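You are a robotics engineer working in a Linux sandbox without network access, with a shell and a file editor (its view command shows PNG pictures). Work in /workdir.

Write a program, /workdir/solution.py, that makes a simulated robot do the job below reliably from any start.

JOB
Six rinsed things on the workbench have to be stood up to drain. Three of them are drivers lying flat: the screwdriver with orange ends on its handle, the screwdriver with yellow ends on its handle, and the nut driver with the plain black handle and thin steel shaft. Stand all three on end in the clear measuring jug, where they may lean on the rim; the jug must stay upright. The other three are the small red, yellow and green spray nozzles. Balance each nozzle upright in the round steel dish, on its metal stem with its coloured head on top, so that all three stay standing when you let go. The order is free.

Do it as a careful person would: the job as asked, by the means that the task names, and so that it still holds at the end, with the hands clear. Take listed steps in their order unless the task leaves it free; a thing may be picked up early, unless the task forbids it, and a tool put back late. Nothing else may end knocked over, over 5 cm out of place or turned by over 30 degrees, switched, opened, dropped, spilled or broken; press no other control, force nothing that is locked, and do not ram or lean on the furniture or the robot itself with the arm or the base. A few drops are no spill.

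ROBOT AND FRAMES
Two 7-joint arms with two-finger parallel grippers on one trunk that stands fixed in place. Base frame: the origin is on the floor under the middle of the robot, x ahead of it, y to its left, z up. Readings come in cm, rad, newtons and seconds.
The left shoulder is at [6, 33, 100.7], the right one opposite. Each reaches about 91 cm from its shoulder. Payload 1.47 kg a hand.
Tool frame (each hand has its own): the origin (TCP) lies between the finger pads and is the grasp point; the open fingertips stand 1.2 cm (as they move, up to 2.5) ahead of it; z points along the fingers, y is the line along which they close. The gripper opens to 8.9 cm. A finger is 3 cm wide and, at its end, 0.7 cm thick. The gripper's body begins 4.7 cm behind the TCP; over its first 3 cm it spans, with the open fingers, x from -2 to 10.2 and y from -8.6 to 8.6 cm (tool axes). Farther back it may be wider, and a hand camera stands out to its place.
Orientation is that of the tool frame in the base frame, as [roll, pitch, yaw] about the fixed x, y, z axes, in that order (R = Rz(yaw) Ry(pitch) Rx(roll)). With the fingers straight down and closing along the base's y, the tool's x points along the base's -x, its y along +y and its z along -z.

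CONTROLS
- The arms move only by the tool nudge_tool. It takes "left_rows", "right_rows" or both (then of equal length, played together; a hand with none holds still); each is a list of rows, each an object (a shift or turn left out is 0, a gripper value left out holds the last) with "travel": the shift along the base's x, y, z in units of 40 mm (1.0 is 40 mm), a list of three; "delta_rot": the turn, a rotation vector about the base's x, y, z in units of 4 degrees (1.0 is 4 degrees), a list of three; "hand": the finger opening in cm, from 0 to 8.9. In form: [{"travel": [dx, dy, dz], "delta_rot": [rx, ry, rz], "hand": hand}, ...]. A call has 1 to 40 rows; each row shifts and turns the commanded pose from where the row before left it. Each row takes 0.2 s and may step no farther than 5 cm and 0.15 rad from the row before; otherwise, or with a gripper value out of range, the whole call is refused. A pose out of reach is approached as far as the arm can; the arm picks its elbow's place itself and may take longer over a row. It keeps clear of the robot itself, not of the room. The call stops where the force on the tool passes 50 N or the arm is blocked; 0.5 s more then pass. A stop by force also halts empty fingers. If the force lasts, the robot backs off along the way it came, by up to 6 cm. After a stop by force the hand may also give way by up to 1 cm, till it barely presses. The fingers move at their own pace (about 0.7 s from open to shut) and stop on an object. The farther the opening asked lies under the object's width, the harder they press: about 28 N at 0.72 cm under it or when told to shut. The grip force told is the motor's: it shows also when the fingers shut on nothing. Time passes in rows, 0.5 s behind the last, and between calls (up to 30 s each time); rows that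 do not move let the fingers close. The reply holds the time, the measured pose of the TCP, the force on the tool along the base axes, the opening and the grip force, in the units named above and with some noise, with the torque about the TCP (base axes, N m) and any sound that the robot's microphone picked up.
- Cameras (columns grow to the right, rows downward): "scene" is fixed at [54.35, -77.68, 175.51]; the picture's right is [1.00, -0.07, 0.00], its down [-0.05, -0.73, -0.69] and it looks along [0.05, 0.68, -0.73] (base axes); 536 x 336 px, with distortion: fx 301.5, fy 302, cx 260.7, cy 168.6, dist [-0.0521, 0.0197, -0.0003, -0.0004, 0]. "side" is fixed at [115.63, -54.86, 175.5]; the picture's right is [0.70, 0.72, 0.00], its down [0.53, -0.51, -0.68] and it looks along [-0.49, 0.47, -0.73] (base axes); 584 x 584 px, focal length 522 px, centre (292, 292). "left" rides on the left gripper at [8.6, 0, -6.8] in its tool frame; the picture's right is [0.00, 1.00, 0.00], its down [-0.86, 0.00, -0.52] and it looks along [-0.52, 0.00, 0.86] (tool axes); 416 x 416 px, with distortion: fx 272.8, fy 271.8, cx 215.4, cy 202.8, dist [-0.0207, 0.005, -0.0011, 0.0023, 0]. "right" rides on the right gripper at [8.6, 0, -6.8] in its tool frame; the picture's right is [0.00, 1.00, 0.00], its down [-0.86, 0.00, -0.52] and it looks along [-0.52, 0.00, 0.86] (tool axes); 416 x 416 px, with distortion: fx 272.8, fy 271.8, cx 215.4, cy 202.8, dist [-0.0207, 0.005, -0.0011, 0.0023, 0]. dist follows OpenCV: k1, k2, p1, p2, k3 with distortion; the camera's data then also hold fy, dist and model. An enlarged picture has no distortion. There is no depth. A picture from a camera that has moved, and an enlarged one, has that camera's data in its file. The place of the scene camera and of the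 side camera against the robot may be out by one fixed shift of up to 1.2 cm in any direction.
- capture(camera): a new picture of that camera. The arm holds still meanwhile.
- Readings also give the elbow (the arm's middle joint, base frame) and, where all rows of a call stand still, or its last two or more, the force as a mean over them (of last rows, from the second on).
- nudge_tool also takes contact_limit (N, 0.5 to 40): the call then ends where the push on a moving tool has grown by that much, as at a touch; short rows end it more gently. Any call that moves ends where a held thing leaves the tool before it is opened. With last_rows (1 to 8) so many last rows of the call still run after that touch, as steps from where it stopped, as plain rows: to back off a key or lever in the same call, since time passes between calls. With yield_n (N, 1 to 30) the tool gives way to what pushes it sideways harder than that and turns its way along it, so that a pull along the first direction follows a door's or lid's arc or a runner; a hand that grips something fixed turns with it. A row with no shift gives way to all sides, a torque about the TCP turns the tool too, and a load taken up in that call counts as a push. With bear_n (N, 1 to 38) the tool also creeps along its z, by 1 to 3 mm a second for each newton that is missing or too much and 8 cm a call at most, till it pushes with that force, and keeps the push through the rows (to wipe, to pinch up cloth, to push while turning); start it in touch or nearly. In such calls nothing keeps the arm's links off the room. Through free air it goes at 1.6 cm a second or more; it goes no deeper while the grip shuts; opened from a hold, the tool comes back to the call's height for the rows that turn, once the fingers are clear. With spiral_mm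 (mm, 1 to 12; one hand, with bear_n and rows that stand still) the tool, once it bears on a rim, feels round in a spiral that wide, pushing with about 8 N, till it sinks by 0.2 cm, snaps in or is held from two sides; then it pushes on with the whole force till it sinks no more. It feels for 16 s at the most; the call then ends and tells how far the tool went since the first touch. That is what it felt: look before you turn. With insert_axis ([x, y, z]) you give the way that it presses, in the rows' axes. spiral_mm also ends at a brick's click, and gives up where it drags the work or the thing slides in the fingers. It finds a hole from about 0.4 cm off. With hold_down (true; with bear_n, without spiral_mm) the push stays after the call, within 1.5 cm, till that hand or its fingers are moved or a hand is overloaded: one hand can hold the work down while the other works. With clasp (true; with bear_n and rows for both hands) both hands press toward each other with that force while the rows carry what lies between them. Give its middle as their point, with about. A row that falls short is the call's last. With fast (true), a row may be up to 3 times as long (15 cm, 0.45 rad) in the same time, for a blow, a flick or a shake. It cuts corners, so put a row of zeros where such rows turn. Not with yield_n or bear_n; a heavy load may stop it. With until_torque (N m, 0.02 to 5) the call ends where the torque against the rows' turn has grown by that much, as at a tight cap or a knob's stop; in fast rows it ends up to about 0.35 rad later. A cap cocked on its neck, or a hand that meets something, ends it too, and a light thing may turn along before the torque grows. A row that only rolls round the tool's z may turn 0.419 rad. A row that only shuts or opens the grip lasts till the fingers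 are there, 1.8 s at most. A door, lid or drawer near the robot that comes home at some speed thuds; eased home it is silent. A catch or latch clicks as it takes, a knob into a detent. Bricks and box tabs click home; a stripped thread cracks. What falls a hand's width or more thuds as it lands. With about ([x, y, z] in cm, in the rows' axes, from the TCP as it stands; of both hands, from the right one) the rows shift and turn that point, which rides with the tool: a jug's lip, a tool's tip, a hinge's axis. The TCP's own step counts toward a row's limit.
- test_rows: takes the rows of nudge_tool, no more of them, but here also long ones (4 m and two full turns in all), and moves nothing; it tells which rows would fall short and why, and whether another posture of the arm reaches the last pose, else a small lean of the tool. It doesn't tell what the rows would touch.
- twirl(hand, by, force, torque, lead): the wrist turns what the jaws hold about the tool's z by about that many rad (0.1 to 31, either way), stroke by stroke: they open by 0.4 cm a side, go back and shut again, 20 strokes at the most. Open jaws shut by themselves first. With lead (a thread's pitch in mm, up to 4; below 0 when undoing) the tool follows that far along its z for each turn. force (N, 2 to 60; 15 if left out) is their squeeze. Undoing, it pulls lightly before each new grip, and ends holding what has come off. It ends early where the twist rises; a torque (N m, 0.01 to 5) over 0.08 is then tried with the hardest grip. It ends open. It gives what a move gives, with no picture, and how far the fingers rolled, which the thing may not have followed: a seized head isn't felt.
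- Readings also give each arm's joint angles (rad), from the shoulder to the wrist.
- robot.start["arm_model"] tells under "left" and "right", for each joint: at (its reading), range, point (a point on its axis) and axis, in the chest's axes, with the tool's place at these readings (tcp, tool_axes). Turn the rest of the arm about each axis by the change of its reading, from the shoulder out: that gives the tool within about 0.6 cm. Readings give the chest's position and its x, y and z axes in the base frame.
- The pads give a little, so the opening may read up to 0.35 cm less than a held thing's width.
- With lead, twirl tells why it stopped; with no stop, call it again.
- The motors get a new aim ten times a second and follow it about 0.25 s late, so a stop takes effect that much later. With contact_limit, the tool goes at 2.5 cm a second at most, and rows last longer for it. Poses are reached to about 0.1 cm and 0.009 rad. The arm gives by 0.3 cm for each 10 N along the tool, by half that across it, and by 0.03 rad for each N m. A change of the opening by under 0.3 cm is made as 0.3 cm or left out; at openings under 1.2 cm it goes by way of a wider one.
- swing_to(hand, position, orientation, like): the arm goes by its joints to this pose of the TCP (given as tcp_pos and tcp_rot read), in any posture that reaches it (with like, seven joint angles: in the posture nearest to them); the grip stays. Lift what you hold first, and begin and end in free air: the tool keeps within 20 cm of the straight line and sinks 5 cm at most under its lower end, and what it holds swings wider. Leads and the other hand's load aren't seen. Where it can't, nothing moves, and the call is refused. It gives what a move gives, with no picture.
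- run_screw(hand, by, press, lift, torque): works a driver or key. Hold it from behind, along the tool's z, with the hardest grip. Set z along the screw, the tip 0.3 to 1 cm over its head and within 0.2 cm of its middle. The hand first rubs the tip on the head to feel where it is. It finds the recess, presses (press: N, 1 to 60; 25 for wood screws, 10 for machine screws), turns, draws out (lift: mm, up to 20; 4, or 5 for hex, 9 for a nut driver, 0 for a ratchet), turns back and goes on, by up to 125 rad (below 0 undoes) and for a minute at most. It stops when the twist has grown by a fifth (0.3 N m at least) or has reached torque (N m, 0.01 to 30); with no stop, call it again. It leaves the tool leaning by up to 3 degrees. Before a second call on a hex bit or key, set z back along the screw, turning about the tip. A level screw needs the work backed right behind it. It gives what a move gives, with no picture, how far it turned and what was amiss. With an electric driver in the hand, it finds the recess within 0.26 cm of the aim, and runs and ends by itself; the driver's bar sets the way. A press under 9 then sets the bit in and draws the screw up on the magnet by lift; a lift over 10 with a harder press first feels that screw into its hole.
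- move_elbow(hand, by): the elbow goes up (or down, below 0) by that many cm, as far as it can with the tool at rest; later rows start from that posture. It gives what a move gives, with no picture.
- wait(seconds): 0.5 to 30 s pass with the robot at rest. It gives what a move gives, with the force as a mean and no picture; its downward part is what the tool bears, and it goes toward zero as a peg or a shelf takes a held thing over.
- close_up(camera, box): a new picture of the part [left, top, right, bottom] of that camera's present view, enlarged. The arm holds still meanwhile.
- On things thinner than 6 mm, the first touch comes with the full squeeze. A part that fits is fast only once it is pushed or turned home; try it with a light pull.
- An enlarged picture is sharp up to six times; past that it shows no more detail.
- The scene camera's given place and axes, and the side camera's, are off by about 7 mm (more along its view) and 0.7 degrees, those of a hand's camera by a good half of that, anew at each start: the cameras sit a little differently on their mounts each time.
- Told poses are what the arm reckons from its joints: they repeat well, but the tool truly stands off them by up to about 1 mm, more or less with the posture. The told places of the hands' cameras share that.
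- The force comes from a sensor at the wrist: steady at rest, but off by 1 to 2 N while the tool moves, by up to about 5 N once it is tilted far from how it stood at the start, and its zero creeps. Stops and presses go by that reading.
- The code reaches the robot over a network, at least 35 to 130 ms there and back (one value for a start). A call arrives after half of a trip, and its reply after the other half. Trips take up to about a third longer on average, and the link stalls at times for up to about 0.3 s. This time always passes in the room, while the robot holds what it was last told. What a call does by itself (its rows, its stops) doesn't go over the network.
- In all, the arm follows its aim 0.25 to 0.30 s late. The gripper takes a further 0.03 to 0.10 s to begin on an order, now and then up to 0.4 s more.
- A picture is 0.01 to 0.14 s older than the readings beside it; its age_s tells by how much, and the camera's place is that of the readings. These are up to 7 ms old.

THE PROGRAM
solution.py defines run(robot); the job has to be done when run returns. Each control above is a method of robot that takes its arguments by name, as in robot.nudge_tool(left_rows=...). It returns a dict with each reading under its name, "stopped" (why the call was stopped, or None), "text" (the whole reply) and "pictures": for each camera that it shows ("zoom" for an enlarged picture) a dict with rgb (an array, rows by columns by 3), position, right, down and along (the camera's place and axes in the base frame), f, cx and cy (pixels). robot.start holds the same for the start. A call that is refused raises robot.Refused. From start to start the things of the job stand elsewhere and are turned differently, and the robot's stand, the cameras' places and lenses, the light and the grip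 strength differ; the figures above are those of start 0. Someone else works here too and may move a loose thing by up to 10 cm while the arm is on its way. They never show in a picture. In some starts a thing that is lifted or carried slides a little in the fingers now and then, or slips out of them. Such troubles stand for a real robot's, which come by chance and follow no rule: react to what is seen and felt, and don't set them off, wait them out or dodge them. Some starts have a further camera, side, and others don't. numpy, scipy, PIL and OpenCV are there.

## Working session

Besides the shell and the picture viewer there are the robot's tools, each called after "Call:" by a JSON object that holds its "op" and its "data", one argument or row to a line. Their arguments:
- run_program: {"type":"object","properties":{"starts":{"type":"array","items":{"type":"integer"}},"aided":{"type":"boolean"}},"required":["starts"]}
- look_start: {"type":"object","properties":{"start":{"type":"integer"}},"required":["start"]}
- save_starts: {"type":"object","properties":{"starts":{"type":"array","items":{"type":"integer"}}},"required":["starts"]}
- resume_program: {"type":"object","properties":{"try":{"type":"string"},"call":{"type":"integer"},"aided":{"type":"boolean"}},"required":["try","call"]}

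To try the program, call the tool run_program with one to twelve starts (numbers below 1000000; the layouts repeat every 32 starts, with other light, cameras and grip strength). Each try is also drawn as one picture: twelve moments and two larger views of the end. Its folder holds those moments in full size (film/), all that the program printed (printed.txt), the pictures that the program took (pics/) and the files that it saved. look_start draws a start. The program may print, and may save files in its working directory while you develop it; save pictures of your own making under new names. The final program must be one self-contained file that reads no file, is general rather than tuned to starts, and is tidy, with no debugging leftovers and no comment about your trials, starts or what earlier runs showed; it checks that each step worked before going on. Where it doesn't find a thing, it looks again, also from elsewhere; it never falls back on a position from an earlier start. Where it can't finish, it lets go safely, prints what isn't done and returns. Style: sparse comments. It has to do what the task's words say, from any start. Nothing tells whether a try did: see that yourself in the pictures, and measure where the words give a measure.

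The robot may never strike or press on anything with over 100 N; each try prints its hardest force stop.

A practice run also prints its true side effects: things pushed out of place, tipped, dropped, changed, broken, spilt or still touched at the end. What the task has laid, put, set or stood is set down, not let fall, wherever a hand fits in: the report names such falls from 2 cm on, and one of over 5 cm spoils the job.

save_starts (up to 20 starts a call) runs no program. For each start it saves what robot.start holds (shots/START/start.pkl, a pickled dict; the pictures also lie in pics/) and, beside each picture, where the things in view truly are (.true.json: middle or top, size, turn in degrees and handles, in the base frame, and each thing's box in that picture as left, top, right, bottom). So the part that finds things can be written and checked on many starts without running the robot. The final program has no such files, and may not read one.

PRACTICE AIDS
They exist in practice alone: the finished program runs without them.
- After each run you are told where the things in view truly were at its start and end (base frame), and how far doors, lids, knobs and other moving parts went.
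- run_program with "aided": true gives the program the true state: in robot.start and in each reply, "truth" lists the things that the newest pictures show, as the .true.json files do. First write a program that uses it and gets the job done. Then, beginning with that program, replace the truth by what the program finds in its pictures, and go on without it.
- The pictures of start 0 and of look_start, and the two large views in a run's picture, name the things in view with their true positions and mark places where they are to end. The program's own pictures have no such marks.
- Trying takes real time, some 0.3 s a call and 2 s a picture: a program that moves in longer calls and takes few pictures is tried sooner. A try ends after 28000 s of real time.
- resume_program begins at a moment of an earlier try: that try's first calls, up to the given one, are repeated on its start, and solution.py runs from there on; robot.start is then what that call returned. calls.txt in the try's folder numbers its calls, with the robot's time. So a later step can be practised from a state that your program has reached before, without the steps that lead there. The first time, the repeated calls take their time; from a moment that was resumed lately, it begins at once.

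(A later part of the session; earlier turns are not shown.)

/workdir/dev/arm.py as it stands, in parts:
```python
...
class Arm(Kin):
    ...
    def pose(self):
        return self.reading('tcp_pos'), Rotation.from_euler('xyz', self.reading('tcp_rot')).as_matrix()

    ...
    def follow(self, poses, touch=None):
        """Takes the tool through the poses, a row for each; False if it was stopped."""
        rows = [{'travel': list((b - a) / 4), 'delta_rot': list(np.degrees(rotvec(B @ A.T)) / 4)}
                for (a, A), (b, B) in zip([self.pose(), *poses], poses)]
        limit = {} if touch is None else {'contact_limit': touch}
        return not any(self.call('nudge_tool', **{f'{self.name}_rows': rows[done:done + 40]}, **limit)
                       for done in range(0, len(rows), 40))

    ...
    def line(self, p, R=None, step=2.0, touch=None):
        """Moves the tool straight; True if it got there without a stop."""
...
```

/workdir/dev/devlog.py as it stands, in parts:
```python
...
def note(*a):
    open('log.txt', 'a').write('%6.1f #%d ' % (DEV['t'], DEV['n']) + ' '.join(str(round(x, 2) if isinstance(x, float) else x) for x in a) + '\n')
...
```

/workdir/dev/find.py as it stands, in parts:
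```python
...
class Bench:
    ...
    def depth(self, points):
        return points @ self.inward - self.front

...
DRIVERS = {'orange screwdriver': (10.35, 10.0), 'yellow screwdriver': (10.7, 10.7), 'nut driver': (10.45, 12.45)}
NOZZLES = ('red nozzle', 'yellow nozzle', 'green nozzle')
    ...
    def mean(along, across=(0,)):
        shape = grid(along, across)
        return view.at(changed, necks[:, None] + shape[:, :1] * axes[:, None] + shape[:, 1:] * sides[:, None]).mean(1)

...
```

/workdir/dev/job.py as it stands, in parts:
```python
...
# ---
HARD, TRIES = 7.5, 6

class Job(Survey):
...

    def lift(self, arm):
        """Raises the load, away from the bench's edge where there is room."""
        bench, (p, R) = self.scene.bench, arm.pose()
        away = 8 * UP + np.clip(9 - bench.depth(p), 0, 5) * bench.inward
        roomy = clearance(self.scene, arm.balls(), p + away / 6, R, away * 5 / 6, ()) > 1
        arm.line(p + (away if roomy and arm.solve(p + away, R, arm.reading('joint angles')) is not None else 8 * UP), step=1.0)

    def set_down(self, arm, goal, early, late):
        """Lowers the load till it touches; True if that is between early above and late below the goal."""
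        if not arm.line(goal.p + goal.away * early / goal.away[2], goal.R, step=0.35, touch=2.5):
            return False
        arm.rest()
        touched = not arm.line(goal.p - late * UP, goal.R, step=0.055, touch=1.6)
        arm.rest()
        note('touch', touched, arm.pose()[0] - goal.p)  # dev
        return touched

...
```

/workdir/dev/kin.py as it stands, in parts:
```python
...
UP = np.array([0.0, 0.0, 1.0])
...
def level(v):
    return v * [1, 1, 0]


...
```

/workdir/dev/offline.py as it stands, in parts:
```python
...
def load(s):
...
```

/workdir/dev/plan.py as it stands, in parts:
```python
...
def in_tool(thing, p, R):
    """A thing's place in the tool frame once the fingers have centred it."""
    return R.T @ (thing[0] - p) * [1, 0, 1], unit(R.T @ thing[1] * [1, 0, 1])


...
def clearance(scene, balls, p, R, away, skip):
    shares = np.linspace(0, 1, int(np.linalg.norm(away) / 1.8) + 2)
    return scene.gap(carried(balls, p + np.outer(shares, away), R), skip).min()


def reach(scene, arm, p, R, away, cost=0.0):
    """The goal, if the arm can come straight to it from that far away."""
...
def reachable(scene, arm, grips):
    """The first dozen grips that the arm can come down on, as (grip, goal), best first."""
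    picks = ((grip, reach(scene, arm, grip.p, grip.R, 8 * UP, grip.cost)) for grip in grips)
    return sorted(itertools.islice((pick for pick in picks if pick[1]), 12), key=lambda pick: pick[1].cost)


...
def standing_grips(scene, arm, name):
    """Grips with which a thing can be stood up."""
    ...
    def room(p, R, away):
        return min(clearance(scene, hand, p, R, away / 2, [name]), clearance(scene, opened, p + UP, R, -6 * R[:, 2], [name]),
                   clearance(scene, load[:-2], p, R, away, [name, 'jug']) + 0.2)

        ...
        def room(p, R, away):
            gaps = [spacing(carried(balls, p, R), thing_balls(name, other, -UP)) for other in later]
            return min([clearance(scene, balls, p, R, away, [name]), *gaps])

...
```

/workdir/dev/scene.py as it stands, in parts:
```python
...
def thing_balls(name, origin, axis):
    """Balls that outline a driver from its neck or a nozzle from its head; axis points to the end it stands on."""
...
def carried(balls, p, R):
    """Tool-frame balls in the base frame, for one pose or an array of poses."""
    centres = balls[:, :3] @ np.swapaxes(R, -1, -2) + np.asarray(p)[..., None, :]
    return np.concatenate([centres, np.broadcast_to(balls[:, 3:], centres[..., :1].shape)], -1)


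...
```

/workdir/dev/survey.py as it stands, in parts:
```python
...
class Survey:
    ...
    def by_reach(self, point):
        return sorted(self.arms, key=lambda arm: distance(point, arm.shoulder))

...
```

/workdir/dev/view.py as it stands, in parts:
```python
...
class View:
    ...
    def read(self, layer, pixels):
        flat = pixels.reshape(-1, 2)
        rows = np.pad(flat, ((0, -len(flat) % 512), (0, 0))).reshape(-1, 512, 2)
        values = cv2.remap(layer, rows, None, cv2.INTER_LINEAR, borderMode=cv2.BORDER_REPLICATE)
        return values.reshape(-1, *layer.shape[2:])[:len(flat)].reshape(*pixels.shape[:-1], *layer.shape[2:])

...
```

```bash
cd /workdir && cat dev/nz.sh; n=$(grep -n "== take red" runs/018_start105/log.txt | head -1 | cut -d: -f1); tail -n +$((n-25)) runs/018_start105/log.txt | grep -vE "  off|route|saw|head " | cut -c1-175 | head -190
```

```text
#!/bin/bash
# nozzle story of a run
grep -E "DROP|nozzle [a-z]* nozzle|TROUBLE|TRUE spray|== take|== turn|== carry|turn plan|touch|stem|expect|HELD spray" $1/log.txt | grep -vE "saw|head |nozzle 2\.[0-9]* " | awk '/HELD/{h=$0; next} /touch|TROUBLE|DROP/{if(h)print h; h=""} {print}' | sed -E 's/ q \[.*//; s/ nozzle//g; s/ +/ /g; s/^ ?[0-9.]+ //' | cut -c1-90 | tr '\n' ';' | sed 's/;#[0-9]* == DROP/\nDROP/g; s/;#[0-9]* /; /g'; echo
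 399.4 #171    TRUE cross screwdriver [62.5  6.  96.4] 44.0 97
 401.9 #173   l nudge [ 58.22   4.21 105.54] w 4.63 g 0.1 F [ 0.4 -0.5 -0.2] T [ 3. -2. 10.]  
 403.6 #174   l nudge [ 54.46   2.87 106.19] w 4.63 g 0.0 F [-0.5 -0.6 -0.1] T [ 4. -5.  8.]  
 405.2 #175   l nudge [ 52.59   2.27 114.51] w 4.63 g 0.1 F [ 0.1 -0.8 -0.7] T [  5. -11.  13.]  
 405.2 #175 == locate dish
 409.3 #176   l nudge [ 44.05  36.98 125.97] w 4.63 g 0.2 F [ 0.6 -0.8 -0.2] T [ 9.  5. 10.]  
 414.4 #177   r nudge [ 59.58 -22.49 115.11] w 8.89 g 0.1 F [ 0.8 -0.1  0.2] T [ 0. 11.  1.]  
 415.5 #179 == locate red nozzle
 418.3 #180   r nudge [ 49.59  -2.65 106.  ] w 8.89 g 0.1 F [ 0.7 -0.6 -0.1] T [ 7. 10.  3.]  
 421.4 #183   r nudge [ 49.58 -16.61 106.09] w 8.89 g 0.1 F [ 0.3 -0.3  0.2] T [4. 5. 2.]  
 422.5 #185 nozzle red nozzle 2.32 [-0. -0. -1.]
 422.5 #185 == take red nozzle [54.78 -9.94 89.47] [ 0.34  0.16 -0.93] q [ 0.44 -0.01 -0.    2.17  0.    0.6  -0.  ]
 425.8 #186   r nudge [ 49.59 -16.56 106.09] w 4.55 g 0.0 F [ 0.4 -0.1  0.2] T [1. 6. 1.]  
 428.3 #187   r nudge [54.75 -9.9  97.41] w 4.55 g 0.0 F [ 0.7 -0.4  0.3] T [ 5. 10.  5.]  
 429.4 #189 shift [0.03 0.02 0.  ]
 432.8 #190   r nudge [54.83 -9.93 93.05] w 4.55 g 0.2 F [ 0.3 -0.8  0. ] T [11.  4.  6.]  
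 432.8 #190    TRUE spray nozzle [ 58.8 -13.7  86.9] 62.0 73
 436.5 #191   r nudge [54.84 -9.89 89.46] w 4.55 g 0.0 F [ 0.4 -0.6  0.6] T [7. 9. 5.]  
 437.7 #192   r nudge [54.9  -9.96 89.47] w 0.0 g 22.6 F [ 0.1 -0.6 -0.1] T [8. 0. 5.]  
 440.1 #194   r nudge [54.9  -9.96 89.48] w 4.6 g 0.0 F [ 0.1 -0.5 -0.1] T [8. 0. 4.]  
 440.1 #194 TROUBLE red nozzle the grip missed
 442.9 #195   r nudge [54.86 -9.96 97.52] w 4.6 g 0.1 F [-0.1 -0.2  0. ] T [ 3. -2.  2.]  
 442.9 #195 == locate dish
 445.1 #196   r nudge [ 59.58 -22.66 115.14] w 4.6 g 0.0 F [ 0.4 -0.9  0.6] T [14.  7.  5.]  
 446.4 #197   r nudge [ 59.57 -22.68 115.09] w 8.89 g 0.1 F [ 0.3 -0.2  0.3] T [2. 6. 1.]  
 447.5 #199 == locate red nozzle
 450.1 #200   r nudge [ 53.97  -7.54 105.32] w 8.89 g 0.1 F [ 0.5 -0.5  0.1] T [7. 7. 3.]  
 453.1 #203   r nudge [ 54.   -21.46 105.29] w 8.89 g 0.0 F [ 0.  -0.8 -0.2] T [11. -1.  4.]  
 454.1 #205 stem 138.62 17.5
 454.1 #205 nozzle red nozzle 1.08 [-0.72  0.63 -0.29]
 454.1 #205 == take red nozzle [ 59.57 -14.3   89.29] [-0.31  0.27 -0.91] q [0.16 0.55 0.05 1.27 0.31 1.58 0.89]
 461.5 #206   r nudge [ 54.03 -21.48 105.31] w 4.63 g 0.1 F [ 0.5 -0.7  0. ] T [10.  6.  4.]  
 464.5 #207   r nudge [ 59.57 -14.27  97.26] w 4.6 g 0.0 F [ 0.4 -0.4  0.2] T [4. 4. 0.]  
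 465.6 #209 shift [-0.13  0.11  0.  ]
 468.3 #210   r nudge [ 59.41 -14.16  92.79] w 4.6 g 0.1 F [ 0.6 -0.6  0.3] T [7. 7. 1.]  
 472.0 #211   r nudge [ 59.4  -14.22  89.29] w 4.6 g 0.1 F [ 0.4 -0.5  0.2] T [5. 4. 0.]  
 473.2 #212   r nudge [ 59.41 -14.21  89.31] w 2.13 g 27.5 F [ 0.7 -0.6  0.2] T [7. 8. 1.]  
 473.2 #212    TRUE spray nozzle [ 58.8 -13.6  87. ] 63.0 76
 474.3 #213    TRUE spray nozzle [ 58.8 -13.7  87. ] 63.0 76
 474.3 #213 expect [-0.02 -0.    2.58] [-0.75 -0.    0.66]
 476.8 #214   r nudge [ 59.43 -14.25  97.38] w 2.13 g 27.7 F [ 0.  -0.7 -0.2] T [ 8. -1. -3.]  
 476.8 #214    HELD spray nozzle [ 0.2  -0.01  2.51] tilt 76
 476.8 #214 == carry red nozzle 2.92 [ 0.07  0.75 -0.66] [-0.19  0.37  0.11  1.74  0.89  1.21 -1.98]
 485.5 #215   r nudge [ 64.98  -8.88 108.71] w 2.13 g 27.7 F [ 0.1 -0.8 -0.1] T [6. 0. 2.]  
 485.5 #215    HELD spray nozzle [ 0.16 -0.06  2.49] tilt 3
 488.1 #216   r nudge [ 63.01 -21.94  96.7 ] w 2.13 g 27.7 F [ 0.2 -0.8  0.4] T [1. 3. 4.]  
 488.1 #216    HELD spray nozzle [0.15 0.03 2.45] tilt 3
 489.2 #217   r wait [ 63.02 -21.91  96.72] w 2.13 g 28.3 F [ 0.6 -0.9  0.2] T [4. 6. 8.]  
 489.2 #217    HELD spray nozzle [0.18 0.02 2.52] tilt 3
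 489.2 #218    HELD spray nozzle [0.18 0.02 2.52] tilt 3
 489.2 #218 dish [ 65.71 -24.37] 0.22631598 0.29769
 492.9 #219   r nudge [ 62.98 -21.92  91.96] w 2.13 g 27.9 F [ 0.2 -0.9  0.1] T [5. 2. 4.]  
 492.9 #219    HELD spray nozzle [0.22 0.03 2.49] tilt 3
 494.0 #220   r wait [ 63.   -21.93  91.98] w 2.13 g 27.8 F [ 0.2 -0.9 -0.1] T [7. 2. 4.]  
 494.0 #220    HELD spray nozzle [0.21 0.01 2.51] tilt 3
 501.2 #221   r nudge [ 63.01 -21.97  90.46] w 2.13 g 28.3 F [ 0.4 -0.7  0. ] T [11.  2.  6.] stopped in row 33 (right hand): the force on the tool changed by as much as was a
 501.2 #221    HELD spray nozzle [ 0.2  -0.    2.45] tilt 3
 502.3 #222   r wait [ 63.01 -21.97  90.46] w 2.13 g 27.8 F [ 0.3 -0.9 -0.1] T [12.  2.  5.]  
 502.3 #222    HELD spray nozzle [ 0.2  -0.    2.45] tilt 3
 502.3 #222 touch True [-0.03 -0.02 -0.29]
 503.3 #223   r nudge [ 63.01 -21.97  90.45] w 3.12 g 0.1 F [ 0.4 -1.  -0.3] T [13.  3.  6.]  
 503.3 #223    TRUE spray nozzle [ 63.2 -20.1  88.9] -139.0 0
 506.8 #225   r nudge [ 62.98 -21.95  96.48] w 3.12 g 0.1 F [ 0.2 -0.7 -0.3] T [10.  2.  4.]  
 506.8 #225 == locate dish
 510.8 #226   r nudge [ 59.74 -22.97 115.08] w 3.12 g 0.0 F [ 0.8 -0.6  0.3] T [ 9. 11.  4.]  
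 512.0 #227   r nudge [ 59.74 -22.96 115.14] w 8.89 g 0.0 F [ 0.2 -0.7  0. ] T [9. 3. 4.]  
 513.1 #229 == inspect dish
 515.0 #230   r nudge [ 59.72 -15.72 106.76] w 8.89 g 0.0 F [ 0.6 -0.7  0.2] T [ 9. 10.  5.]  
 517.9 #233   r nudge [ 59.74 -29.73 106.66] w 8.89 g 0.0 F [-0.1 -1.2  0.4] T [16.  0.  7.]  
 519.0 #235 nozzle red nozzle 2.34 [-0. -0. -1.]
 519.0 #235 == locate yellow nozzle
 521.0 #236   r nudge [ 53.5  -38.18 105.91] w 8.89 g 0.0 F [ 0.1 -0.4 -0.1] T [6. 1. 3.]  
 523.9 #239   r nudge [ 53.52 -52.31 106.07] w 8.89 g 0.2 F [ 0.9 -0.5 -0.7] T [ 8. 11.  4.]  
 525.0 #241 nozzle yellow nozzle 2.42 [-0. -0. -1.]
 525.0 #241 == take yellow nozzle [ 58.92 -44.98  89.47] [ 0.31 -0.2  -0.93] q [-0.15  0.01 -0.03  2.13 -0.24  0.66  0.55]
 527.4 #242   r nudge [ 53.5  -52.31 106.07] w 4.55 g 0.1 F [ 0.5 -0.7 -0.1] T [11.  6.  5.]  
 529.3 #243   r nudge [ 58.93 -44.98  97.41] w 4.55 g 0.0 F [0.5 0.  0. ] T [0. 6. 0.]  
 530.5 #245 shift [-0.02 -0.05  0.  ]
 533.1 #246   r nudge [ 58.92 -45.01  92.99] w 4.55 g 0.2 F [ 0.  -0.4  0.5] T [8. 2. 3.]  
 536.8 #247   r nudge [ 58.95 -45.    89.53] w 4.55 g 0.1 F [ 0.3 -0.2  0.5] T [4. 6. 2.]  
 538.0 #248   r nudge [ 58.94 -44.98  89.53] w 2.16 g 28.5 F [ 0.1 -0.2  0.5] T [4. 4. 1.]  
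 538.0 #248    TRUE spray nozzle [ 59.3 -45.2  87.6] 147.0 1
 539.1 #249 expect [-0.4   0.    1.89] [-0.38  0.    0.93]
 540.8 #250   r nudge [ 60.62 -45.01  94.03] w 0.0 g 22.8 F [ 0.5 -0.6  0.1] T [9. 7. 3.] stopped in row 6 (right hand): the held thing left the tool; the commanded pose is no
 540.8 #250    TRUE spray nozzle [ 61.4 -46.   86.9] 111.0 73
 540.8 #250 TROUBLE yellow nozzle it slipped out of the fingers
 543.7 #251   r nudge [ 60.64 -44.96 102.1 ] w 0.0 g 22.8 F [ 0.4 -0.1  0. ] T [2. 6. 0.]  
 543.7 #251 == locate dish
 546.0 #252   r nudge [ 59.73 -22.79 115.1 ] w 0.0 g 22.8 F [ 0.9 -0.3  0.7] T [ 3. 15.  3.]  
 547.4 #253   r nudge [ 59.72 -22.69 115.14] w 8.89 g 0.0 F [ 0.6 -0.7  0.3] T [10. 10.  5.]  
 548.5 #255 == inspect dish
 550.5 #256   r nudge [ 59.65 -15.73 106.7 ] w 8.89 g 0.1 F [ 0.9 -0.6  0.6] T [ 9. 15.  4.]  
 553.3 #259   r nudge [ 59.7  -29.77 106.73] w 8.89 g 0.0 F [0.5 0.5 0.3] T [-7.  8. -2.]  
 554.4 #261 nozzle red nozzle 2.37 [-0. -0. -1.]
 554.4 #261 == locate yellow nozzle
 556.4 #262   r nudge [ 56.67 -38.38 105.27] w 8.89 g 0.0 F [ 0.7 -0.4 -0.3] T [6. 8. 2.]  
 559.3 #265   r nudge [ 56.62 -52.33 105.27] w 8.89 g 0.1 F [ 0.2 -0.1  0. ] T [2. 2. 2.]  
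 560.4 #267 stem 152.13 33.0
 560.4 #267 nozzle yellow nozzle 1.12 [-0.85  0.45 -0.29]
 560.4 #267 == take yellow nozzle [ 62.38 -46.37  89.29] [-0.36  0.19 -0.91] q [-0.29  0.91  0.05  0.64  0.06  1.99  0.25]
 563.3 #268   r nudge [ 56.63 -52.39 105.32] w 4.6 g 0.1 F [ 0.3 -0.6  0.3] T [9. 5. 5.]  
 565.9 #269   r nudge [ 62.31 -46.39  97.23] w 4.6 g 0.1 F [ 0.6 -0.3 -0.3] T [3. 9. 2.]  
 567.0 #271 shift [-0.07 -0.    0.  ]
 569.6 #272   r nudge [ 62.27 -46.37  92.75] w 4.6 g 0.1 F [ 0.7 -0.5  0.1] T [7. 9. 0.]  
 573.0 #273   r nudge [ 62.35 -46.35  89.31] w 4.6 g 0.1 F [ 0.7 -0.3  0.4] T [3. 6. 1.]  
 574.3 #274   r nudge [ 62.37 -46.37  89.32] w 2.16 g 28.0 F [0.  0.1 1.8] T [7. 5. 0.]  
 574.3 #274    TRUE spray nozzle [ 61.5 -45.9  86.9] 110.0 73
 575.4 #275 expect [-0.09  0.    2.62] [-0.76  0.    0.65]
 577.9 #276   r nudge [ 62.31 -46.35  97.13] w 2.13 g 28.0 F [-0.1 -0.4 -0.8] T [ 7.  3. -1.]  
 577.9 #276    HELD spray nozzle [ 0.66 -0.05  3.57] tilt 59
 577.9 #276 == carry yellow nozzle 1.77 [ 0.32 -0.69 -0.66] [ 0.52  0.39 -0.11  1.71 -0.89  1.21  1.97]
 584.3 #277   r nudge [ 64.34 -24.48  96.9 ] w 2.13 g 28.2 F [ 0.4 -0.4  0.3] T [10.  6. -2.]  
 584.3 #277    HELD spray nozzle [0.68 0.04 3.51] tilt 13
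 585.4 #278   r wait [ 64.35 -24.46  96.88] w 2.13 g 27.9 F [ 0.6 -0.4  0.2] T [ 8.  7. -4.]  
 585.4 #278    HELD spray nozzle [0.62 0.05 3.57] tilt 13
 585.4 #279    HELD spray nozzle [0.62 0.05 3.57] tilt 13
 585.4 #279 dish [ 71.51 -25.66] 0.2351064 0.25106826
 589.4 #280   r nudge [ 64.37 -24.49  91.85] w 2.13 g 28.0 F [ 0.8 -0.3  0.4] T [10. 11. -6.]  
 589.4 #280    HELD spray nozzle [ 0.65 -0.03  3.56] tilt 13
 590.6 #281   r wait [ 64.37 -24.49  91.92] w 2.13 g 28.0 F [ 0.5 -0.2  0.3] T [ 8.  7. -4.]  
 590.6 #281    HELD spray nozzle [ 0.67 -0.03  3.54] tilt 13
 595.9 #282   r nudge [ 64.37 -24.53  90.88] w 2.13 g 28.4 F [ 0.9 -0.7  0.9] T [11.  7. -2.] stopped in row 23 (right hand): the force on the tool changed by as much as was a
 595.9 #282    HELD spray nozzle [ 0.6  -0.05  3.55] tilt 13
 596.9 #283   r wait [ 64.37 -24.53  90.88] w 2.13 g 27.8 F [ 0.5 -0.8  0.6] T [11.  6. -1.]  
 596.9 #283    HELD spray nozzle [ 0.6  -0.05  3.55] tilt 13
 596.9 #283 touch True [ 0.04 -0.04  0.13]
 598.0 #284   r nudge [ 64.37 -24.53  90.88] w 3.12 g 0.1 F [ 0.6 -0.6  0.3] T [ 9.  6. -2.]  
 598.0 #284    TRUE spray nozzle [ 65.2 -26.5  88.3] 76.0 73
 601.5 #286   r nudge [ 64.39 -24.5   96.94] w 3.12 g 0.0 F [ 0.6 -0.4 -0.2] T [ 1.  5. -5.]  
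 601.5 #286 == locate dish
 603.2 #287   r nudge [ 64.37 -24.61 102.92] w 3.12 g 0.1 F [ 0.5 -0.5  0. ] T [ 5.  5. -2.]  
 606.7 #288   r nudge [ 59.84 -22.84 115.03] w 3.12 g 0.0 F [ 0.5 -0.8 -0.2] T [13.  8.  6.]  
 607.9 #289   r nudge [ 59.87 -22.87 115.08] w 8.89 g 0.1 F [ 0.3 -0.8  0. ] T [11.  4.  5.]  
 609.0 #291 == inspect dish
 611.0 #292   r nudge [ 59.65 -15.89 106.72] w 8.89 g 0.0 F [ 0.9 -1.1  0.1] T [14. 12.  6.]  
 614.1 #295   r nudge [ 59.69 -29.7  106.67] w 8.89 g 0.2 F [ 0.9 -0.9  0.1] T [14. 12.  6.]  
 615.1 #297 nozzle red nozzle 2.33 [-0. -0. -1.]
 615.1 #297 stem -56.37 17.42
 615.1 #297 nozzle yellow nozzle 0.96 [ 0.53 -0.8  -0.29]
 615.1 #297 == locate green nozzle
 617.3 #298   r nudge [ 50.49 -32.76 106.08] w 8.89 g 0.1 F [ 0.4 -1.   0. ] T [15.  7.  6.]  
 620.2 #301   r nudge [ 50.59 -46.72 105.96] w 8.89 g 0.0 F [0.8 0.1 0. ] T [ 0. 10.  1.]  
 621.2 #303 nozzle green nozzle 2.47 [-0. -0. -1.]
 621.2 #303 == take green nozzle [ 55.75 -39.42  89.47] [ 0.37 -0.05 -0.93] q [-0.13 -0.14 -0.    2.31  0.    0.59 -0.  ]
 624.9 #304   r nudge [ 50.57 -46.72 105.95] w 4.55 g 0.0 F [ 0.2 -0.4 -0.1] T [6. 2. 3.]  
 626.9 #305   r nudge [ 55.75 -39.39  97.51] w 4.55 g 0.1 F [0.7 0.3 0.1] T [-1.  5.  0.]  
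 628.0 #307 shift [ 0.01 -0.02  0.  ]
 630.6 #308   r nudge [ 55.78 -39.45  92.99] w 4.55 g 0.0 F [ 0.1 -0.3  0.2] T [5. 2. 3.]  
 634.3 #309   r nudge [ 55.69 -39.44  89.52] w 4.55 g 0.2 F [ 0.2 -0.3  0.3] T [5. 3. 3.]  
 635.5 #310   r nudge [ 55.68 -39.44  89.53] w 2.16 g 28.1 F [ 0.1 -0.8  0.5] T [5. 3. 3.]  
 635.5 #310    TRUE spray nozzle [ 56.1 -39.5  87.6] 117.0 1
 636.6 #311 expect [-0.31  0.    1.91] [-0.37  0.    0.93]
 639.2 #312   r nudge [ 60.77 -39.43  97.52] w 0.0 g 20.0 F [ 0.  -0.3 -0.6] T [ 3. -4.  3.] stopped in row 10 (right hand): the held thing left the tool; the commanded pose i
 639.2 #312    TRUE spray nozzle [ 50.4 -40.8  83.1] -95.0 41
 639.2 #312 TROUBLE green nozzle it slipped out of the fingers
 642.0 #313   r nudge [ 60.74 -39.38 105.62] w 0.0 g 20.2 F [-0.2 -0.8  0.1] T [12. -4.  6.]  ['heard: thud, thud, thud, thud']
 642.0 #313    TRUE spray nozzle [  82.3 -105.6    0.9] -100.0 73
 642.0 #313 == locate dish
 643.9 #314   r nudge [ 59.74 -22.68 115.17] w 0.0 g 19.5 F [ 0.3 -0.8 -0.4] T [12.  1.  6.]  
 645.4 #315   r nudge [ 59.76 -22.77 115.05] w 8.89 g 0.1 F [ 0.3 -0.8  0.1] T [11.  4.  5.]  
 646.5 #317 == inspect dish
 648.5 #318   r nudge [ 59.63 -15.8  106.65] w 8.89 g 0.1 F [-0.1 -0.5 -0.3] T [ 7. -3.  3.]  
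 651.5 #321   r nudge [ 59.68 -29.88 106.71] w 8.89 g 0.1 F [ 0.8 -0.3  0. ] T [ 5. 11.  3.]  
 652.6 #323 nozzle red nozzle 2.38 [-0. -0. -1.]
 652.6 #323 == locate yellow nozzle
 654.5 #324   r nudge [ 59.1  -18.69 105.28] w 8.89 g 0.1 F [ 0.3 -0.7 -0.2] T [11.  2.  6.]  
 657.4 #327   r nudge [ 59.06 -32.53 105.31] w 8.89 g 0.1 F [ 0.6 -0.2 -0.1] T [5. 7. 2.]  
 658.5 #329 stem -60.0 12.5
 658.5 #329 nozzle yellow nozzle 1.04 [ 0.48 -0.83 -0.29]
 658.5 #329 == take yellow nozzle [ 64.71 -25.47  90.69] [ 0.2  -0.35 -0.91] q [ 0.32  0.31 -0.06  1.65 -0.43  1.1  -1.65]
 662.3 #330   r nudge [ 59.08 -32.62 105.31] w 3.35 g 0.1 F [ 0.2 -0.6 -0.4] T [9. 0. 4.]  
 666.8 #331   r nudge [ 64.68 -25.45  98.64] w 3.35 g 0.2 F [ 0.1 -0.4 -0.3] T [5. 0. 1.]  
 668.0 #333 shift [-0.56  0.74  0.  ]
 668.0 #333 TROUBLE yellow nozzle the yellow nozzle was not where it had been
 670.9 #334   r nudge [ 64.68 -25.47 106.74] w 3.35 g 0.1 F [ 0.9  0.  -0.1] T [ 0. 11. -4.]  
 670.9 #334 == locate dish
 675.2 #335   r nudge [ 59.7  -22.72 115.12] w 3.35 g 0.0 F [ 0.3  0.3 -0.5] T [-3.  0. -1.]  
 676.5 #336   r nudge [ 59.63 -22.77 115.1 ] w 8.89 g 0.1 F [ 0.6 -0.2  0.1] T [3. 7. 2.]  
 677.6 #338 == inspect dish
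 679.6 #339   r nudge [ 59.69 -15.85 106.7 ] w 8.89 g 0.1 F [-0.1 -0.7  0.1] T [11. -2.  5.]  
 682.5 #342   r nudge [ 59.63 -29.7  106.63] w 8.89 g 0.0 F [ 0.3 -0.8  0. ] T [11.  4.  5.]  
 683.6 #344 nozzle red nozzle 2.32 [-0. -0. -1.]
 683.6 #344 == locate green nozzle
 685.7 #345   r nudge [ 50.37 -32.57 105.36] w 8.89 g 0.2 F [1.1 0.  0. ] T [ 1. 14.  0.]  
 688.6 #348   r nudge [ 50.31 -46.45 105.26] w 8.89 g 0.0 F [-0.1 -0.6 -0.2] T [ 9. -3.  4.]  
 692.3 #351   r nudge [ 44.02 -37.09 126.02] w 8.89 g 0.0 F [ 0.5 -0.9  0.2] T [ 9.  8. 10.]  
 695.7 #352   l nudge [ 58.15   0.11 122.7 ] w 4.63 g 0.1 F [ 0.3 -0.6  0. ] T [7. 6. 4.]  
 697.0 #353   l nudge [ 58.16   0.13 122.75] w 8.89 g 0.1 F [ 0.3 -0.6  0.3] T [8. 6. 5.]  
 700.6 #356   l nudge [ 58.12  25.1  122.69] w 8.89 g 0.0 F [ 0.1 -0.4  0.4] T [6. 3. 3.]  
 704.2 #359   l nudge [ 58.13  50.13 122.8 ] w 8.89 g 0.1 F [ 0.2 -0.6  0.4] T [8. 5. 3.]  
```

```bash
cd /workdir && for f in runs/0*_start*/log.txt; do grep -n "left the tool" $f | while IFS=: read n rest; do echo "$f"; awk -v n=$n 'NR<=n && /== take/{t=$0} NR<n && /expect/{e=$0} NR==n{print "  " t; print "  " e; print "  " $0} NR>n && NR<=n+8 && /TRUE/{print "  " $0}' $f | sed -E 's/ q \[.*//; s/ F \[.*stopped//; s/ \(.* hand.*//; s/ +/ /g' | cut -c1-120; done; done
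```

```text
runs/015_start74/log.txt
 536.9 #243 == take yellow nozzle [ 62.73 -45.12 89.28] [ 0.37 -0.08 -0.93]
 551.1 #251 expect [-0.39 0. 1.87]
 554.5 #253 r nudge [ 64.25 -42.9 97.61] w 0.0 g 22.3 in row 3
 554.5 #253 TRUE spray nozzle [ 65.1 -45.3 86.9] 101.0 73
runs/015_start81/log.txt
 234.9 #94 == take yellow screwdriver [62.42 29.96 88.78] [ 0.29 -0. -0.96]
 247.2 #102 expect [-6.54 0. 3.72]
 248.7 #103 l nudge [62.4 29.91 94.11] w 0.0 g 21.4 in row 6
 251.6 #104 TRUE flat screwdriver [69.7 30.6 87.5] 5.0 0
runs/015_start81/log.txt
 480.1 #225 == take yellow nozzle [ 63.76 -48.83 89.03] [ 0.36 -0.1 -0.93]
 493.1 #233 expect [-0.41 0. 1.71]
 503.5 #236 r nudge [66.75 -7.77 96.44] w 0.0 g 21.1 in row 5
 503.5 #236 TRUE spray nozzle [66.9 -7.1 89. ] -114.0 1
 507.6 #237 TRUE spray nozzle [66.9 -7.1 88.9] -114.0 0
runs/015_start81/log.txt
 648.3 #318 == take nut driver [73.95 42.64 88.57] [ 0.08 -0.04 -1. ]
 661.3 #326 expect [-6.1 0. 0.86]
 663.5 #327 l nudge [73.99 42.58 96.49] w 0.0 g 22.7 in row 8
 668.0 #328 TRUE nut driver [67.4 46.4 87.5] 151.0 22
runs/016_start39/log.txt
 385.8 #215 == take green nozzle [ 69.64 -16.07 90.61] [ 0.19 0.43 -0.88]
 410.2 #223 expect [-0.01 0. 2.59] [-0.71 0. 0.71]
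 415.3 #225 r nudge [ 67.52 -15.97 96.78] w 0.0 g 18.7 in row 8
 415.3 #225 TRUE spray nozzle [ 70.5 -14. 88.3] 53.0 77
 418.1 #226 TRUE spray nozzle [ 70.5 -14.2 88.3] 61.0 73
runs/016_start39/log.txt
 667.6 #405 == take red nozzle [ 69.29 -28.19 89.37] [-0.04 0.23 -0.97]
 683.2 #413 expect [1.27 0. 2.27] [0.99 0. 0.12]
 686.9 #415 r nudge [ 69.63 -31.97 96.43] w 0.0 g 21.9 in row 4
 686.9 #415 TRUE spray nozzle [ 73.2 -29. 86.9] -120.0 73
runs/017_start41/log.txt
 635.9 #314 == take green nozzle [ 63.75 -27.08 90.69] [ 0.12 0.39 -0.91]
 652.0 #322 expect [-0.03 0. 2.52] [-0.75 0. 0.66]
 661.9 #325 r nudge [ 64.36 -24.8 96.74] w 0.0 g 22.7 in row 7
 661.9 #325 TRUE spray nozzle [ 65.5 -26.5 88.9] -140.0 0
runs/018_start105/log.txt
 525.0 #241 == take yellow nozzle [ 58.92 -44.98 89.47] [ 0.31 -0.2 -0.93]
 539.1 #249 expect [-0.4 0. 1.89] [-0.38 0. 0.93]
 540.8 #250 r nudge [ 60.62 -45.01 94.03] w 0.0 g 22.8 in row 6
 540.8 #250 TRUE spray nozzle [ 61.4 -46. 86.9] 111.0 73
runs/018_start105/log.txt
 621.2 #303 == take green nozzle [ 55.75 -39.42 89.47] [ 0.37 -0.05 -0.93]
 636.6 #311 expect [-0.31 0. 1.91] [-0.37 0. 0.93]
 639.2 #312 r nudge [ 60.77 -39.43 97.52] w 0.0 g 20.0 in row 10
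 639.2 #312 TRUE spray nozzle [ 50.4 -40.8 83.1] -95.0 41
 642.0 #313 TRUE spray nozzle [ 82.3 -105.6 0.9] -100.0 73
runs/018_start35/log.txt
 353.3 #142 == take yellow screwdriver [62.32 29.86 89.13] [ 0.29 -0. -0.96]
 364.2 #149 expect [-6.63 -0. 3.59] [-0.96 -0. 0.29]
 373.8 #153 l nudge [ 63.81 22.91 101.44] w 0.0 g 20.0 in row 21
 373.8 #153 TRUE flat screwdriver [68.1 31.6 86.8] 28.0 168
 376.6 #154 TRUE flat screwdriver [68.3 31.3 86.8] 33.0 157
```

```bash
cd /workdir && for s in 35 96 97 100 101 103 104 105; do echo "-- $s"; grep -E "^ *[0-9.]+ #[0-9]+ (jug|dish) " runs/018_start$s/log.txt | awk '{printf "%s %.2f/%.2f; ", $3, $(NF-1), $NF}'; echo; grep -E " stands " runs/018_start$s/log.txt | awk '{printf "%s %.2f %s; ", substr($4,1,1), $(NF-1), substr($NF,1,1)}'; echo; grep -E " touch " runs/018_start$s/log.txt | sed -E 's/.*touch //' | awk '{printf "%s %s; ", substr($1,1,1), $NF}'; echo; done
```

```text
-- 35
jug 0.61/0.61; jug 0.52/0.52; jug 0.47/0.47; jug 0.54/0.54; jug 0.52/0.52; jug 0.52/0.52; jug 0.52/0.52; jug 0.33/0.33; jug 0.27/0.33; jug 0.33/0.33; jug 0.23/0.18; dish 0.28/0.36; dish 0.33/0.33; dish 0.62/0.62; 
o 0.25 F; y 0.21 F; n 0.41 F; o 0.30 F; y 0.30 F; n 0.94 T; o 0.87 T; y 0.31 F; n 0.93 T; o 0.88 T; y 0.30 F; n 0.97 T; o 0.89 T; y 0.85 T; n 0.95 T; 
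T 0.72]; T -0.56]; T -0.06]; T 0.01]; T -0.06]; T -0.09]; T 0.06]; 
-- 96
jug 0.77/0.77; jug 0.73/0.72; jug 0.55/0.58; jug 0.72/0.72; jug 0.65/0.65; jug 0.24/0.46; jug 0.60/0.60; jug 0.61/0.60; jug 0.65/0.66; dish 0.42/0.42; dish 0.31/0.31; dish 0.51/0.51; 
o 0.23 F; y 0.19 F; n 0.41 F; o 0.33 F; y 0.32 F; n 0.93 T; o 0.34 F; y 0.96 T; n 0.97 T; o 0.85 T; y 0.93 T; n 0.92 T; 
T -0.21]; T 0.09]; T -0.52]; T 0.11]; T ]; T 0.01]; 
-- 97
jug 0.60/0.61; jug 0.70/0.71; jug 0.53/0.48; jug 0.55/0.49; jug 0.59/0.59; jug 0.46/0.50; jug 0.59/0.59; jug 0.59/0.59; jug 0.23/0.37; dish 0.32/0.32; dish 0.26/0.24; dish 0.53/0.53; 
o 0.17 F; y 0.21 F; n 0.41 F; o 0.85 T; y 0.30 F; n 0.44 F; o 0.85 T; y 0.85 T; n 0.52 F; o 0.85 T; y 0.87 T; n 0.94 T; 
T -0.22]; T 0.09]; T ]; T 0.08]; T 0.16]; T 0.09]; 
-- 100
jug 0.60/0.60; jug 0.60/0.60; jug 0.57/0.57; jug 0.62/0.62; jug 0.62/0.62; jug 0.37/0.40; jug 0.69/0.69; jug 0.66/0.66; jug 0.56/0.56; dish 0.47/0.47; dish 0.50/0.49; dish 0.67/0.66; 
o 0.24 F; y 0.18 F; n 0.38 F; o 0.34 F; y 0.86 T; n 0.51 F; o 0.34 F; y 0.86 T; n 0.97 T; o 0.86 T; y 0.86 T; n 0.92 T; 
T -0.41]; T -0.55]; T -0.55]; T -0.08]; T -0.02]; T 0.05]; 
-- 101
jug 0.72/0.73; jug 0.71/0.70; jug 0.56/0.51; jug 0.67/0.68; jug 0.64/0.65; jug 0.51/0.58; jug 0.54/0.55; jug 0.56/0.56; jug 0.30/0.24; dish 0.34/0.34; dish 0.48/0.49; dish 0.59/0.58; 
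o 0.16 F; y 0.17 F; n 0.31 F; o 0.33 F; y 0.32 F; n 1.00 T; o 0.90 T; y 0.31 F; n 1.01 T; o 0.87 T; y 0.86 T; n 0.98 T; 
T -0.81]; T 0.46]; T 0.08]; T 0.05]; T -0.06]; T -0.01]; 
-- 103
jug 0.70/0.70; jug 0.74/0.74; jug 0.73/0.72; jug 0.78/0.78; jug 0.72/0.72; jug 0.61/0.61; jug 0.64/0.60; jug 0.57/0.60; jug 0.40/0.41; dish 0.49/0.49; dish 0.35/0.35; dish 0.61/0.61; 
o 0.19 F; y 0.20 F; n 0.47 F; o 0.88 T; y 0.29 F; n 0.42 F; o 0.87 T; y 0.30 F; n 0.95 T; o 0.90 T; y 0.97 T; n 0.93 T; 
T -0.45]; T -0.49]; T ]; T 0.02]; T -0.03]; T -0.12]; 
-- 104
jug 0.63/0.64; jug 0.51/0.56; jug 0.40/0.39; jug 0.56/0.56; jug 0.58/0.57; jug 0.31/0.32; jug 0.45/0.45; jug 0.46/0.46; jug 0.41/0.41; dish 0.65/0.65; dish 0.60/0.60; dish 0.45/0.45; 
o 0.22 F; y 0.18 F; n 0.43 F; o 0.89 T; y 0.29 F; n 0.38 F; o 0.88 T; y 0.29 F; n 0.93 T; o 0.88 T; y 0.28 F; n 0.95 T; o 0.88 T; y 0.29 F; n 0.95 T; o 0.89 T; y 0.82 T; n 0.94 T; 
T 0.06]; T -0.17]; T -0.15]; T 0.03]; T -0.13]; T 0.05]; 
-- 105
jug 0.68/0.68; jug 0.61/0.61; jug 0.56/0.56; jug 0.58/0.58; jug 0.45/0.57; jug 0.52/0.50; jug 0.51/0.52; jug 0.60/0.60; jug 0.35/0.29; dish 0.23/0.30; dish 0.24/0.25; dish 0.21/0.25; 
o 0.19 F; y 0.20 F; n 0.44 F; o 0.34 F; y 0.89 T; n 0.59 F; o 0.34 F; y 0.90 T; n 0.81 T; o 0.87 T; y 0.90 T; n 0.91 T; 
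T -0.31]; T -0.26]; T -0.16]; T -0.29]; T 0.13]; T 0.16]; 
```

```bash
cd /workdir/dev && python - <<'E'
s=open('job.py').read()
old=s[s.index("    def lift(self, arm):"):s.index("    def set_down(self")]
new='''    def lift(self, arm):
        """Raises the load; near the bench's edge it first goes inward, low over the top, as far as there is room."""
        scene, bench, (p, R) = self.scene, self.scene.bench, arm.pose()
        low, balls = p + 1.3 * UP, arm.balls()
        short = SAFE_DEPTH - bench.depth(carried(thing_balls(arm.load, *arm.held), p, R)[:, :3]).mean()
        for inward, aside in itertools.product(np.arange(short, 2, -2.5), (0, 0.6, -0.6)):
            way = inward * (bench.inward + aside * bench.across)
            gap = min(clearance(scene, balls, low, R, way, ()), clearance(scene, balls, low + way, R, 6 * UP, ()))
            if gap > 0.9 and reach(scene, arm, low, R, way) and reach(scene, arm, low + way, R, 6 * UP):
                note('slide', way)  # dev
                arm.follow([(point, R) for point in (low, *np.linspace(low, low + way, int(inward) + 2))], touch=4)
                break
        arm.line(level(arm.pose()[0] - p) + p + 7.5 * UP, R, step=1.0)

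'''
s=s.replace(old,new).replace("HARD, TRIES = 7.5, 6","HARD, TRIES, SAFE_DEPTH = 7.5, 6, 12")
open('job.py','w').write(s)
E
cat kin.py | sed -n 1,60p; cat offline.py t_noz.py
```

```text
import collections
import contextlib
import itertools

import cv2
import numpy as np
from scipy.spatial.distance import cdist
from scipy.spatial.transform import Rotation

UP = np.array([0.0, 0.0, 1.0])


def unit(v):
    return v / np.linalg.norm(v, axis=-1, keepdims=True)


def turn(axis, degrees):
    return cv2.Rodrigues(np.asarray(axis, float) * np.radians(degrees))[0]


def rotvec(R):
    return Rotation.from_matrix(R).as_rotvec()


def heading(degrees):
    angle = np.radians(degrees)
    return np.stack([np.cos(angle), np.sin(angle), np.zeros_like(angle)], -1)


def sloping(yaw, slope):
    slope = np.radians(slope)[..., None]
    return np.cos(slope) * heading(yaw) - np.sin(slope) * UP


def bearing(v):
    return np.degrees(np.arctan2(v[1], v[0]))


def apart(a, b):
    return np.abs((a - b + 180) % 360 - 180)


def level(v):
    return v * [1, 1, 0]


def distance(a, b):
    """How far apart two places are, seen from above."""
    return np.linalg.norm(a[:2] - b[:2])


def align(a, b):
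    """The shortest turn that takes direction a to direction b."""
    axis = np.cross(a, b)
    size = np.linalg.norm(axis)
    return turn(axis / size, np.degrees(np.arctan2(size, a @ b))) if size > 1e-6 else np.eye(3)


def tilted(azimuth, tilt):
    """Fingers down, tilted toward azimuth, with the camera on that side."""
import sys,pickle,json,glob,time,builtins
from job import *
import job,arm,survey,plan
np.set_printoptions(precision=2, suppress=True, linewidth=170)
for m in (job,arm,survey,plan):
    m.note=lambda *a:None; m.tag=lambda *a:None
NAMES={'cross screwdriver':'orange screwdriver','flat screwdriver':'yellow screwdriver','nut driver':'nut driver'}
class Fake:
    def __init__(s,start): s.start=start
def load(s):
    d=pickle.load(open(f'/workdir/shots/{s}/start.pkl','rb'))
    T={}
    for f in glob.glob(f'/workdir/shots/{s}/pics/*.true.json'):
        for t in json.load(open(f)) if isinstance(json.load(open(f)),list) else json.load(open(f))['things']: T[(t['name'],tuple(t['centre']))]=t
    J=Job(Fake(d)); 
    facing=-45 if s==2 else 0
    inward=heading(facing)
    nz=iter(NOZZLES); things={}
    for t in T.values():
        c=np.array(t['centre'])
        if t['name'] in NAMES:
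            n=NAMES[t['name']]; ax=heading(t['yaw']); things[n]=(np.r_[c[:2],87.55]-ax*(DRIVERS[n][1]-DRIVERS[n][0])/2,ax)
        elif 'nozzle' in t['name']: things[next(nz)]=(np.r_[c[:2],88.52],-UP)
        elif 'jug' in t['name']: jug=np.r_[c[:2]-1.45*heading(t['yaw'])[:2],t['yaw']]
        else: dish=c[:2]
    fronts={}
    for ss,dd in FR.items(): pass
    J.scene=Scene(Bench(86,facing,FR.get(s,58))); J.scene.jug=jug; J.scene.dish=dish; J.scene.things=things
    J.hints={'jug':np.r_[jug[:2],100.5],'dish':np.r_[dish,87.4]}
    return J
FR={0:63,1:53,4:53,8:53,9:53,11:63,14:53,15:53,19:53,21:53,26:63,29:53}
if __name__=='__main__':
  for s in map(int,sys.argv[1:]) if sys.argv[1:] else range(32):
    J=load(s); t0=time.time(); sc=J.scene
    c,left=J.order(list(DRIVERS))
    print('==',s,'%.0fs'%(time.time()-t0),end='')
    for name in left:
        pl=J.plan(name,HARD)
        if pl is None: print('  ',name[:3],'NO PLAN',end=''); sc.things.pop(name); continue
        c,a,g,pk,goal=pl
        held=in_tool(sc.things[name],g.p,g.R)
        w=J.other(a)
        busy=np.concatenate([a.body(q,a.balls()) for q in np.linspace(pk.q,goal.q,5)])
        q=watch_goal(sc,w,np.r_[busy,carried(a.balls(),goal.p,goal.R)],goal.R)
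        eye=None if q is None else (lambda p,R:p+R@LENS)(*w.forward(q)[:2])
        sc.things[name]=in_base(held,goal.p,goal.R); J.done.add(name)
        print('  ',name[:3],a.name[0],'%.1f p%.0f r%.0f o%.1f'%(pk.cost,np.degrees(np.arcsin(held[1][2])),np.degrees(np.arcsin(g.R[2,1])),g.opening),'| %.1f l%.0f J%s'%(goal.cost,bearing(goal.away),goal.q[4:].round(1)),'NOWATCH' if q is None else '',end='')
    out=[]
    for name in NOZZLES:
        pl=J.plan(name)
        if pl is None: out.append('NO PLAN'); continue
        c,a,g,pk,goal=pl
        sc.things[name]=in_base(in_tool(sc.things[name],g.p,g.R),goal.p,goal.R); J.done.add(name)
        out.append('%s %.1f %.1f'%(a.name[0],pk.cost,goal.cost))
    print(' N',*out,'%.0fs'%(time.time()-t0),flush=True)
from offline import *
import offline, collections
rng=np.random.default_rng(int(sys.argv[2]) if sys.argv[2:] else 0)
mode=sys.argv[1]; out=collections.Counter()
for k in range(int(sys.argv[3]) if sys.argv[3:] else 32):
    s=k%32; J=load(s); sc=J.scene; J.spans=[J.span(v) for v in VESSELS]
    for d in DRIVERS: sc.things.pop(d)
    names=list(NOZZLES); rng.shuffle(names); name=names[0]
    n=rng.integers(0,3); ph=rng.uniform(0,360)
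    for j,o in enumerate(names[1:1+n]):
        sc.things[o]=(np.r_[sc.dish,86+1.4+2.52]+2.8*heading(ph+120*(j+1)),-UP); J.done.add(o)
    while True:
        yaw=rng.uniform(0,360); state=rng.choice(['lie','lev','up'],p=[.6,.15,.25])
        ax=UP if state=='up' else sloping(yaw,17*(state=='lie'))
        h={'lie':1.15,'lev':1.15,'up':0.5}[state]
        if mode=='dish': o=np.r_[sc.dish,87.4+h]+2.8*heading(ph)+rng.uniform(0,3.5)*heading(rng.uniform(0,360))
        else: o=level(J.scene.things[name][0])+(86+h)*UP+rng.uniform(0,10)*heading(rng.uniform(0,360))
        b=thing_balls(name,o,ax)
        r=np.linalg.norm(b[:,:2]-sc.dish,axis=1)
        if mode=='dish' and state=='lev' or mode=='dish' and (r+b[:,3]).max()>6.6: continue
        if mode!='dish' and ((r-b[:,3]).min()<7 or not 1.5<sc.bench.depth(o)<23.5): continue
        if sc.things_gap(b,[name])>0: break
    sc.things[name]=(o,ax); t0=time.time()
    res='direct' if J.plan(name,HARD) else None
    if not res:
        for a in J.by_reach(o):
            m=turning_move(sc,a,name,J.spans[1])
            if m:
                g=m[0]; res='turn' if state!='up' or g.R[2,0]>0.5 else 'lift'; break
    res=res or ('hard' if J.plan(name) else 'NONE')
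    out[str(state),res]+=1
    if res in('NONE','hard'):
        print(s,state,n,res,'r %.1f'%distance(o,sc.dish),'radial %.0f'%apart(yaw,bearing(o-np.r_[sc.dish,0])),'gap %.1f'%sc.things_gap(b,[name]),'depth %.1f'%sc.bench.depth(o),'reach %.0f'%distance(o,J.by_reach(o)[0].shoulder),'grips',len(loose_grips(sc,J.arms[1],name)),'%.0fs'%(time.time()-t0),flush=True)
print(sorted(out.items()))
```

```bash
cd /workdir/dev && python - <<'E'
s=open('job.py').read()
s=s.replace("arm.follow([(point, R) for point in (low, *np.linspace(low, low + way, int(inward) + 2))], touch=4)","arm.follow([(point, R) for point in np.linspace(low, low + way, int(inward / 1.3) + 2)])")
open('job.py','w').write(s)
E
cat > /tmp/t_lift.py <<'E'
import sys; sys.path.insert(0,'/workdir/dev')
from offline import *
res=[]
for s in range(32):
    J=load(s); sc=J.scene
    for name in [*DRIVERS,*NOZZLES]:
        for a in J.by_reach(sc.things[name][0]):
            G=reachable(sc,a,standing_grips(sc,a,name)[:4])
            if G: break
        th=sc.things.pop(name)
        if not G: continue
        g,pk=G[0]; a.load=name; a.held=in_tool(th,g.p,g.R); a.opening=3.36 if name in DRIVERS else 2.12
        st=[g.p]
        a.pose=lambda:(st[0],g.R); a.follow=lambda poses,touch=None: st.__setitem__(0,poses[-1][0]); a.line=lambda *x,**k:None
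        d0=sc.bench.depth(thing_balls(name,*th)[:,:3]).mean()
        t0=time.time(); J.lift(a)
        d1=d0+(st[0]-g.p)@sc.bench.inward
        if d0<10: res.append((name in DRIVERS,round(d0,1),round(d1,1)))
        a.load=None
print([(float(a),float(b)) for d,a,b in res if d]); print(sorted((float(a),float(b)) for d,a,b in res if not d))
E
python /tmp/t_lift.py
```

```text
[(3.3, 12.0), (6.3, 12.0), (8.3, 12.0), (5.3, 5.3), (8.8, 12.0), (9.0, 12.0), (9.4, 9.4), (4.2, 4.2), (8.4, 8.4), (8.9, 8.9), (9.7, 9.7), (7.6, 7.6), (7.6, 12.0), (9.8, 12.0), (6.7, 9.5), (8.9, 8.9), (7.8, 7.8), (9.5, 12.0), (6.4, 12.0)]
[(0.7, 12.0), (1.3, 12.0), (1.4, 1.4), (1.8, 12.0), (2.1, 12.0), (2.1, 12.0), (2.3, 4.5), (2.4, 12.0), (2.4, 12.0), (2.5, 7.0), (2.5, 12.0), (2.8, 12.0), (3.1, 12.0), (3.2, 12.0), (3.3, 3.3), (3.5, 12.0), (3.6, 12.0), (3.7, 12.0), (3.7, 12.0), (3.7, 12.0), (3.9, 12.0), (4.1, 12.0), (4.6, 12.0), (5.1, 12.0), (5.1, 12.0), (5.1, 12.0), (5.2, 12.0), (5.2, 12.0), (5.3, 12.0), (5.5, 12.0), (5.8, 12.0), (6.0, 12.0), (6.2, 12.0), (6.4, 12.0), (6.7, 12.0), (7.2, 12.0), (7.4, 12.0), (7.5, 12.0), (7.7, 12.0), (7.8, 12.0), (7.9, 12.0), (8.1, 12.0), (8.6, 12.0), (8.6, 12.0), (9.4, 12.0), (9.8, 12.0)]
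```

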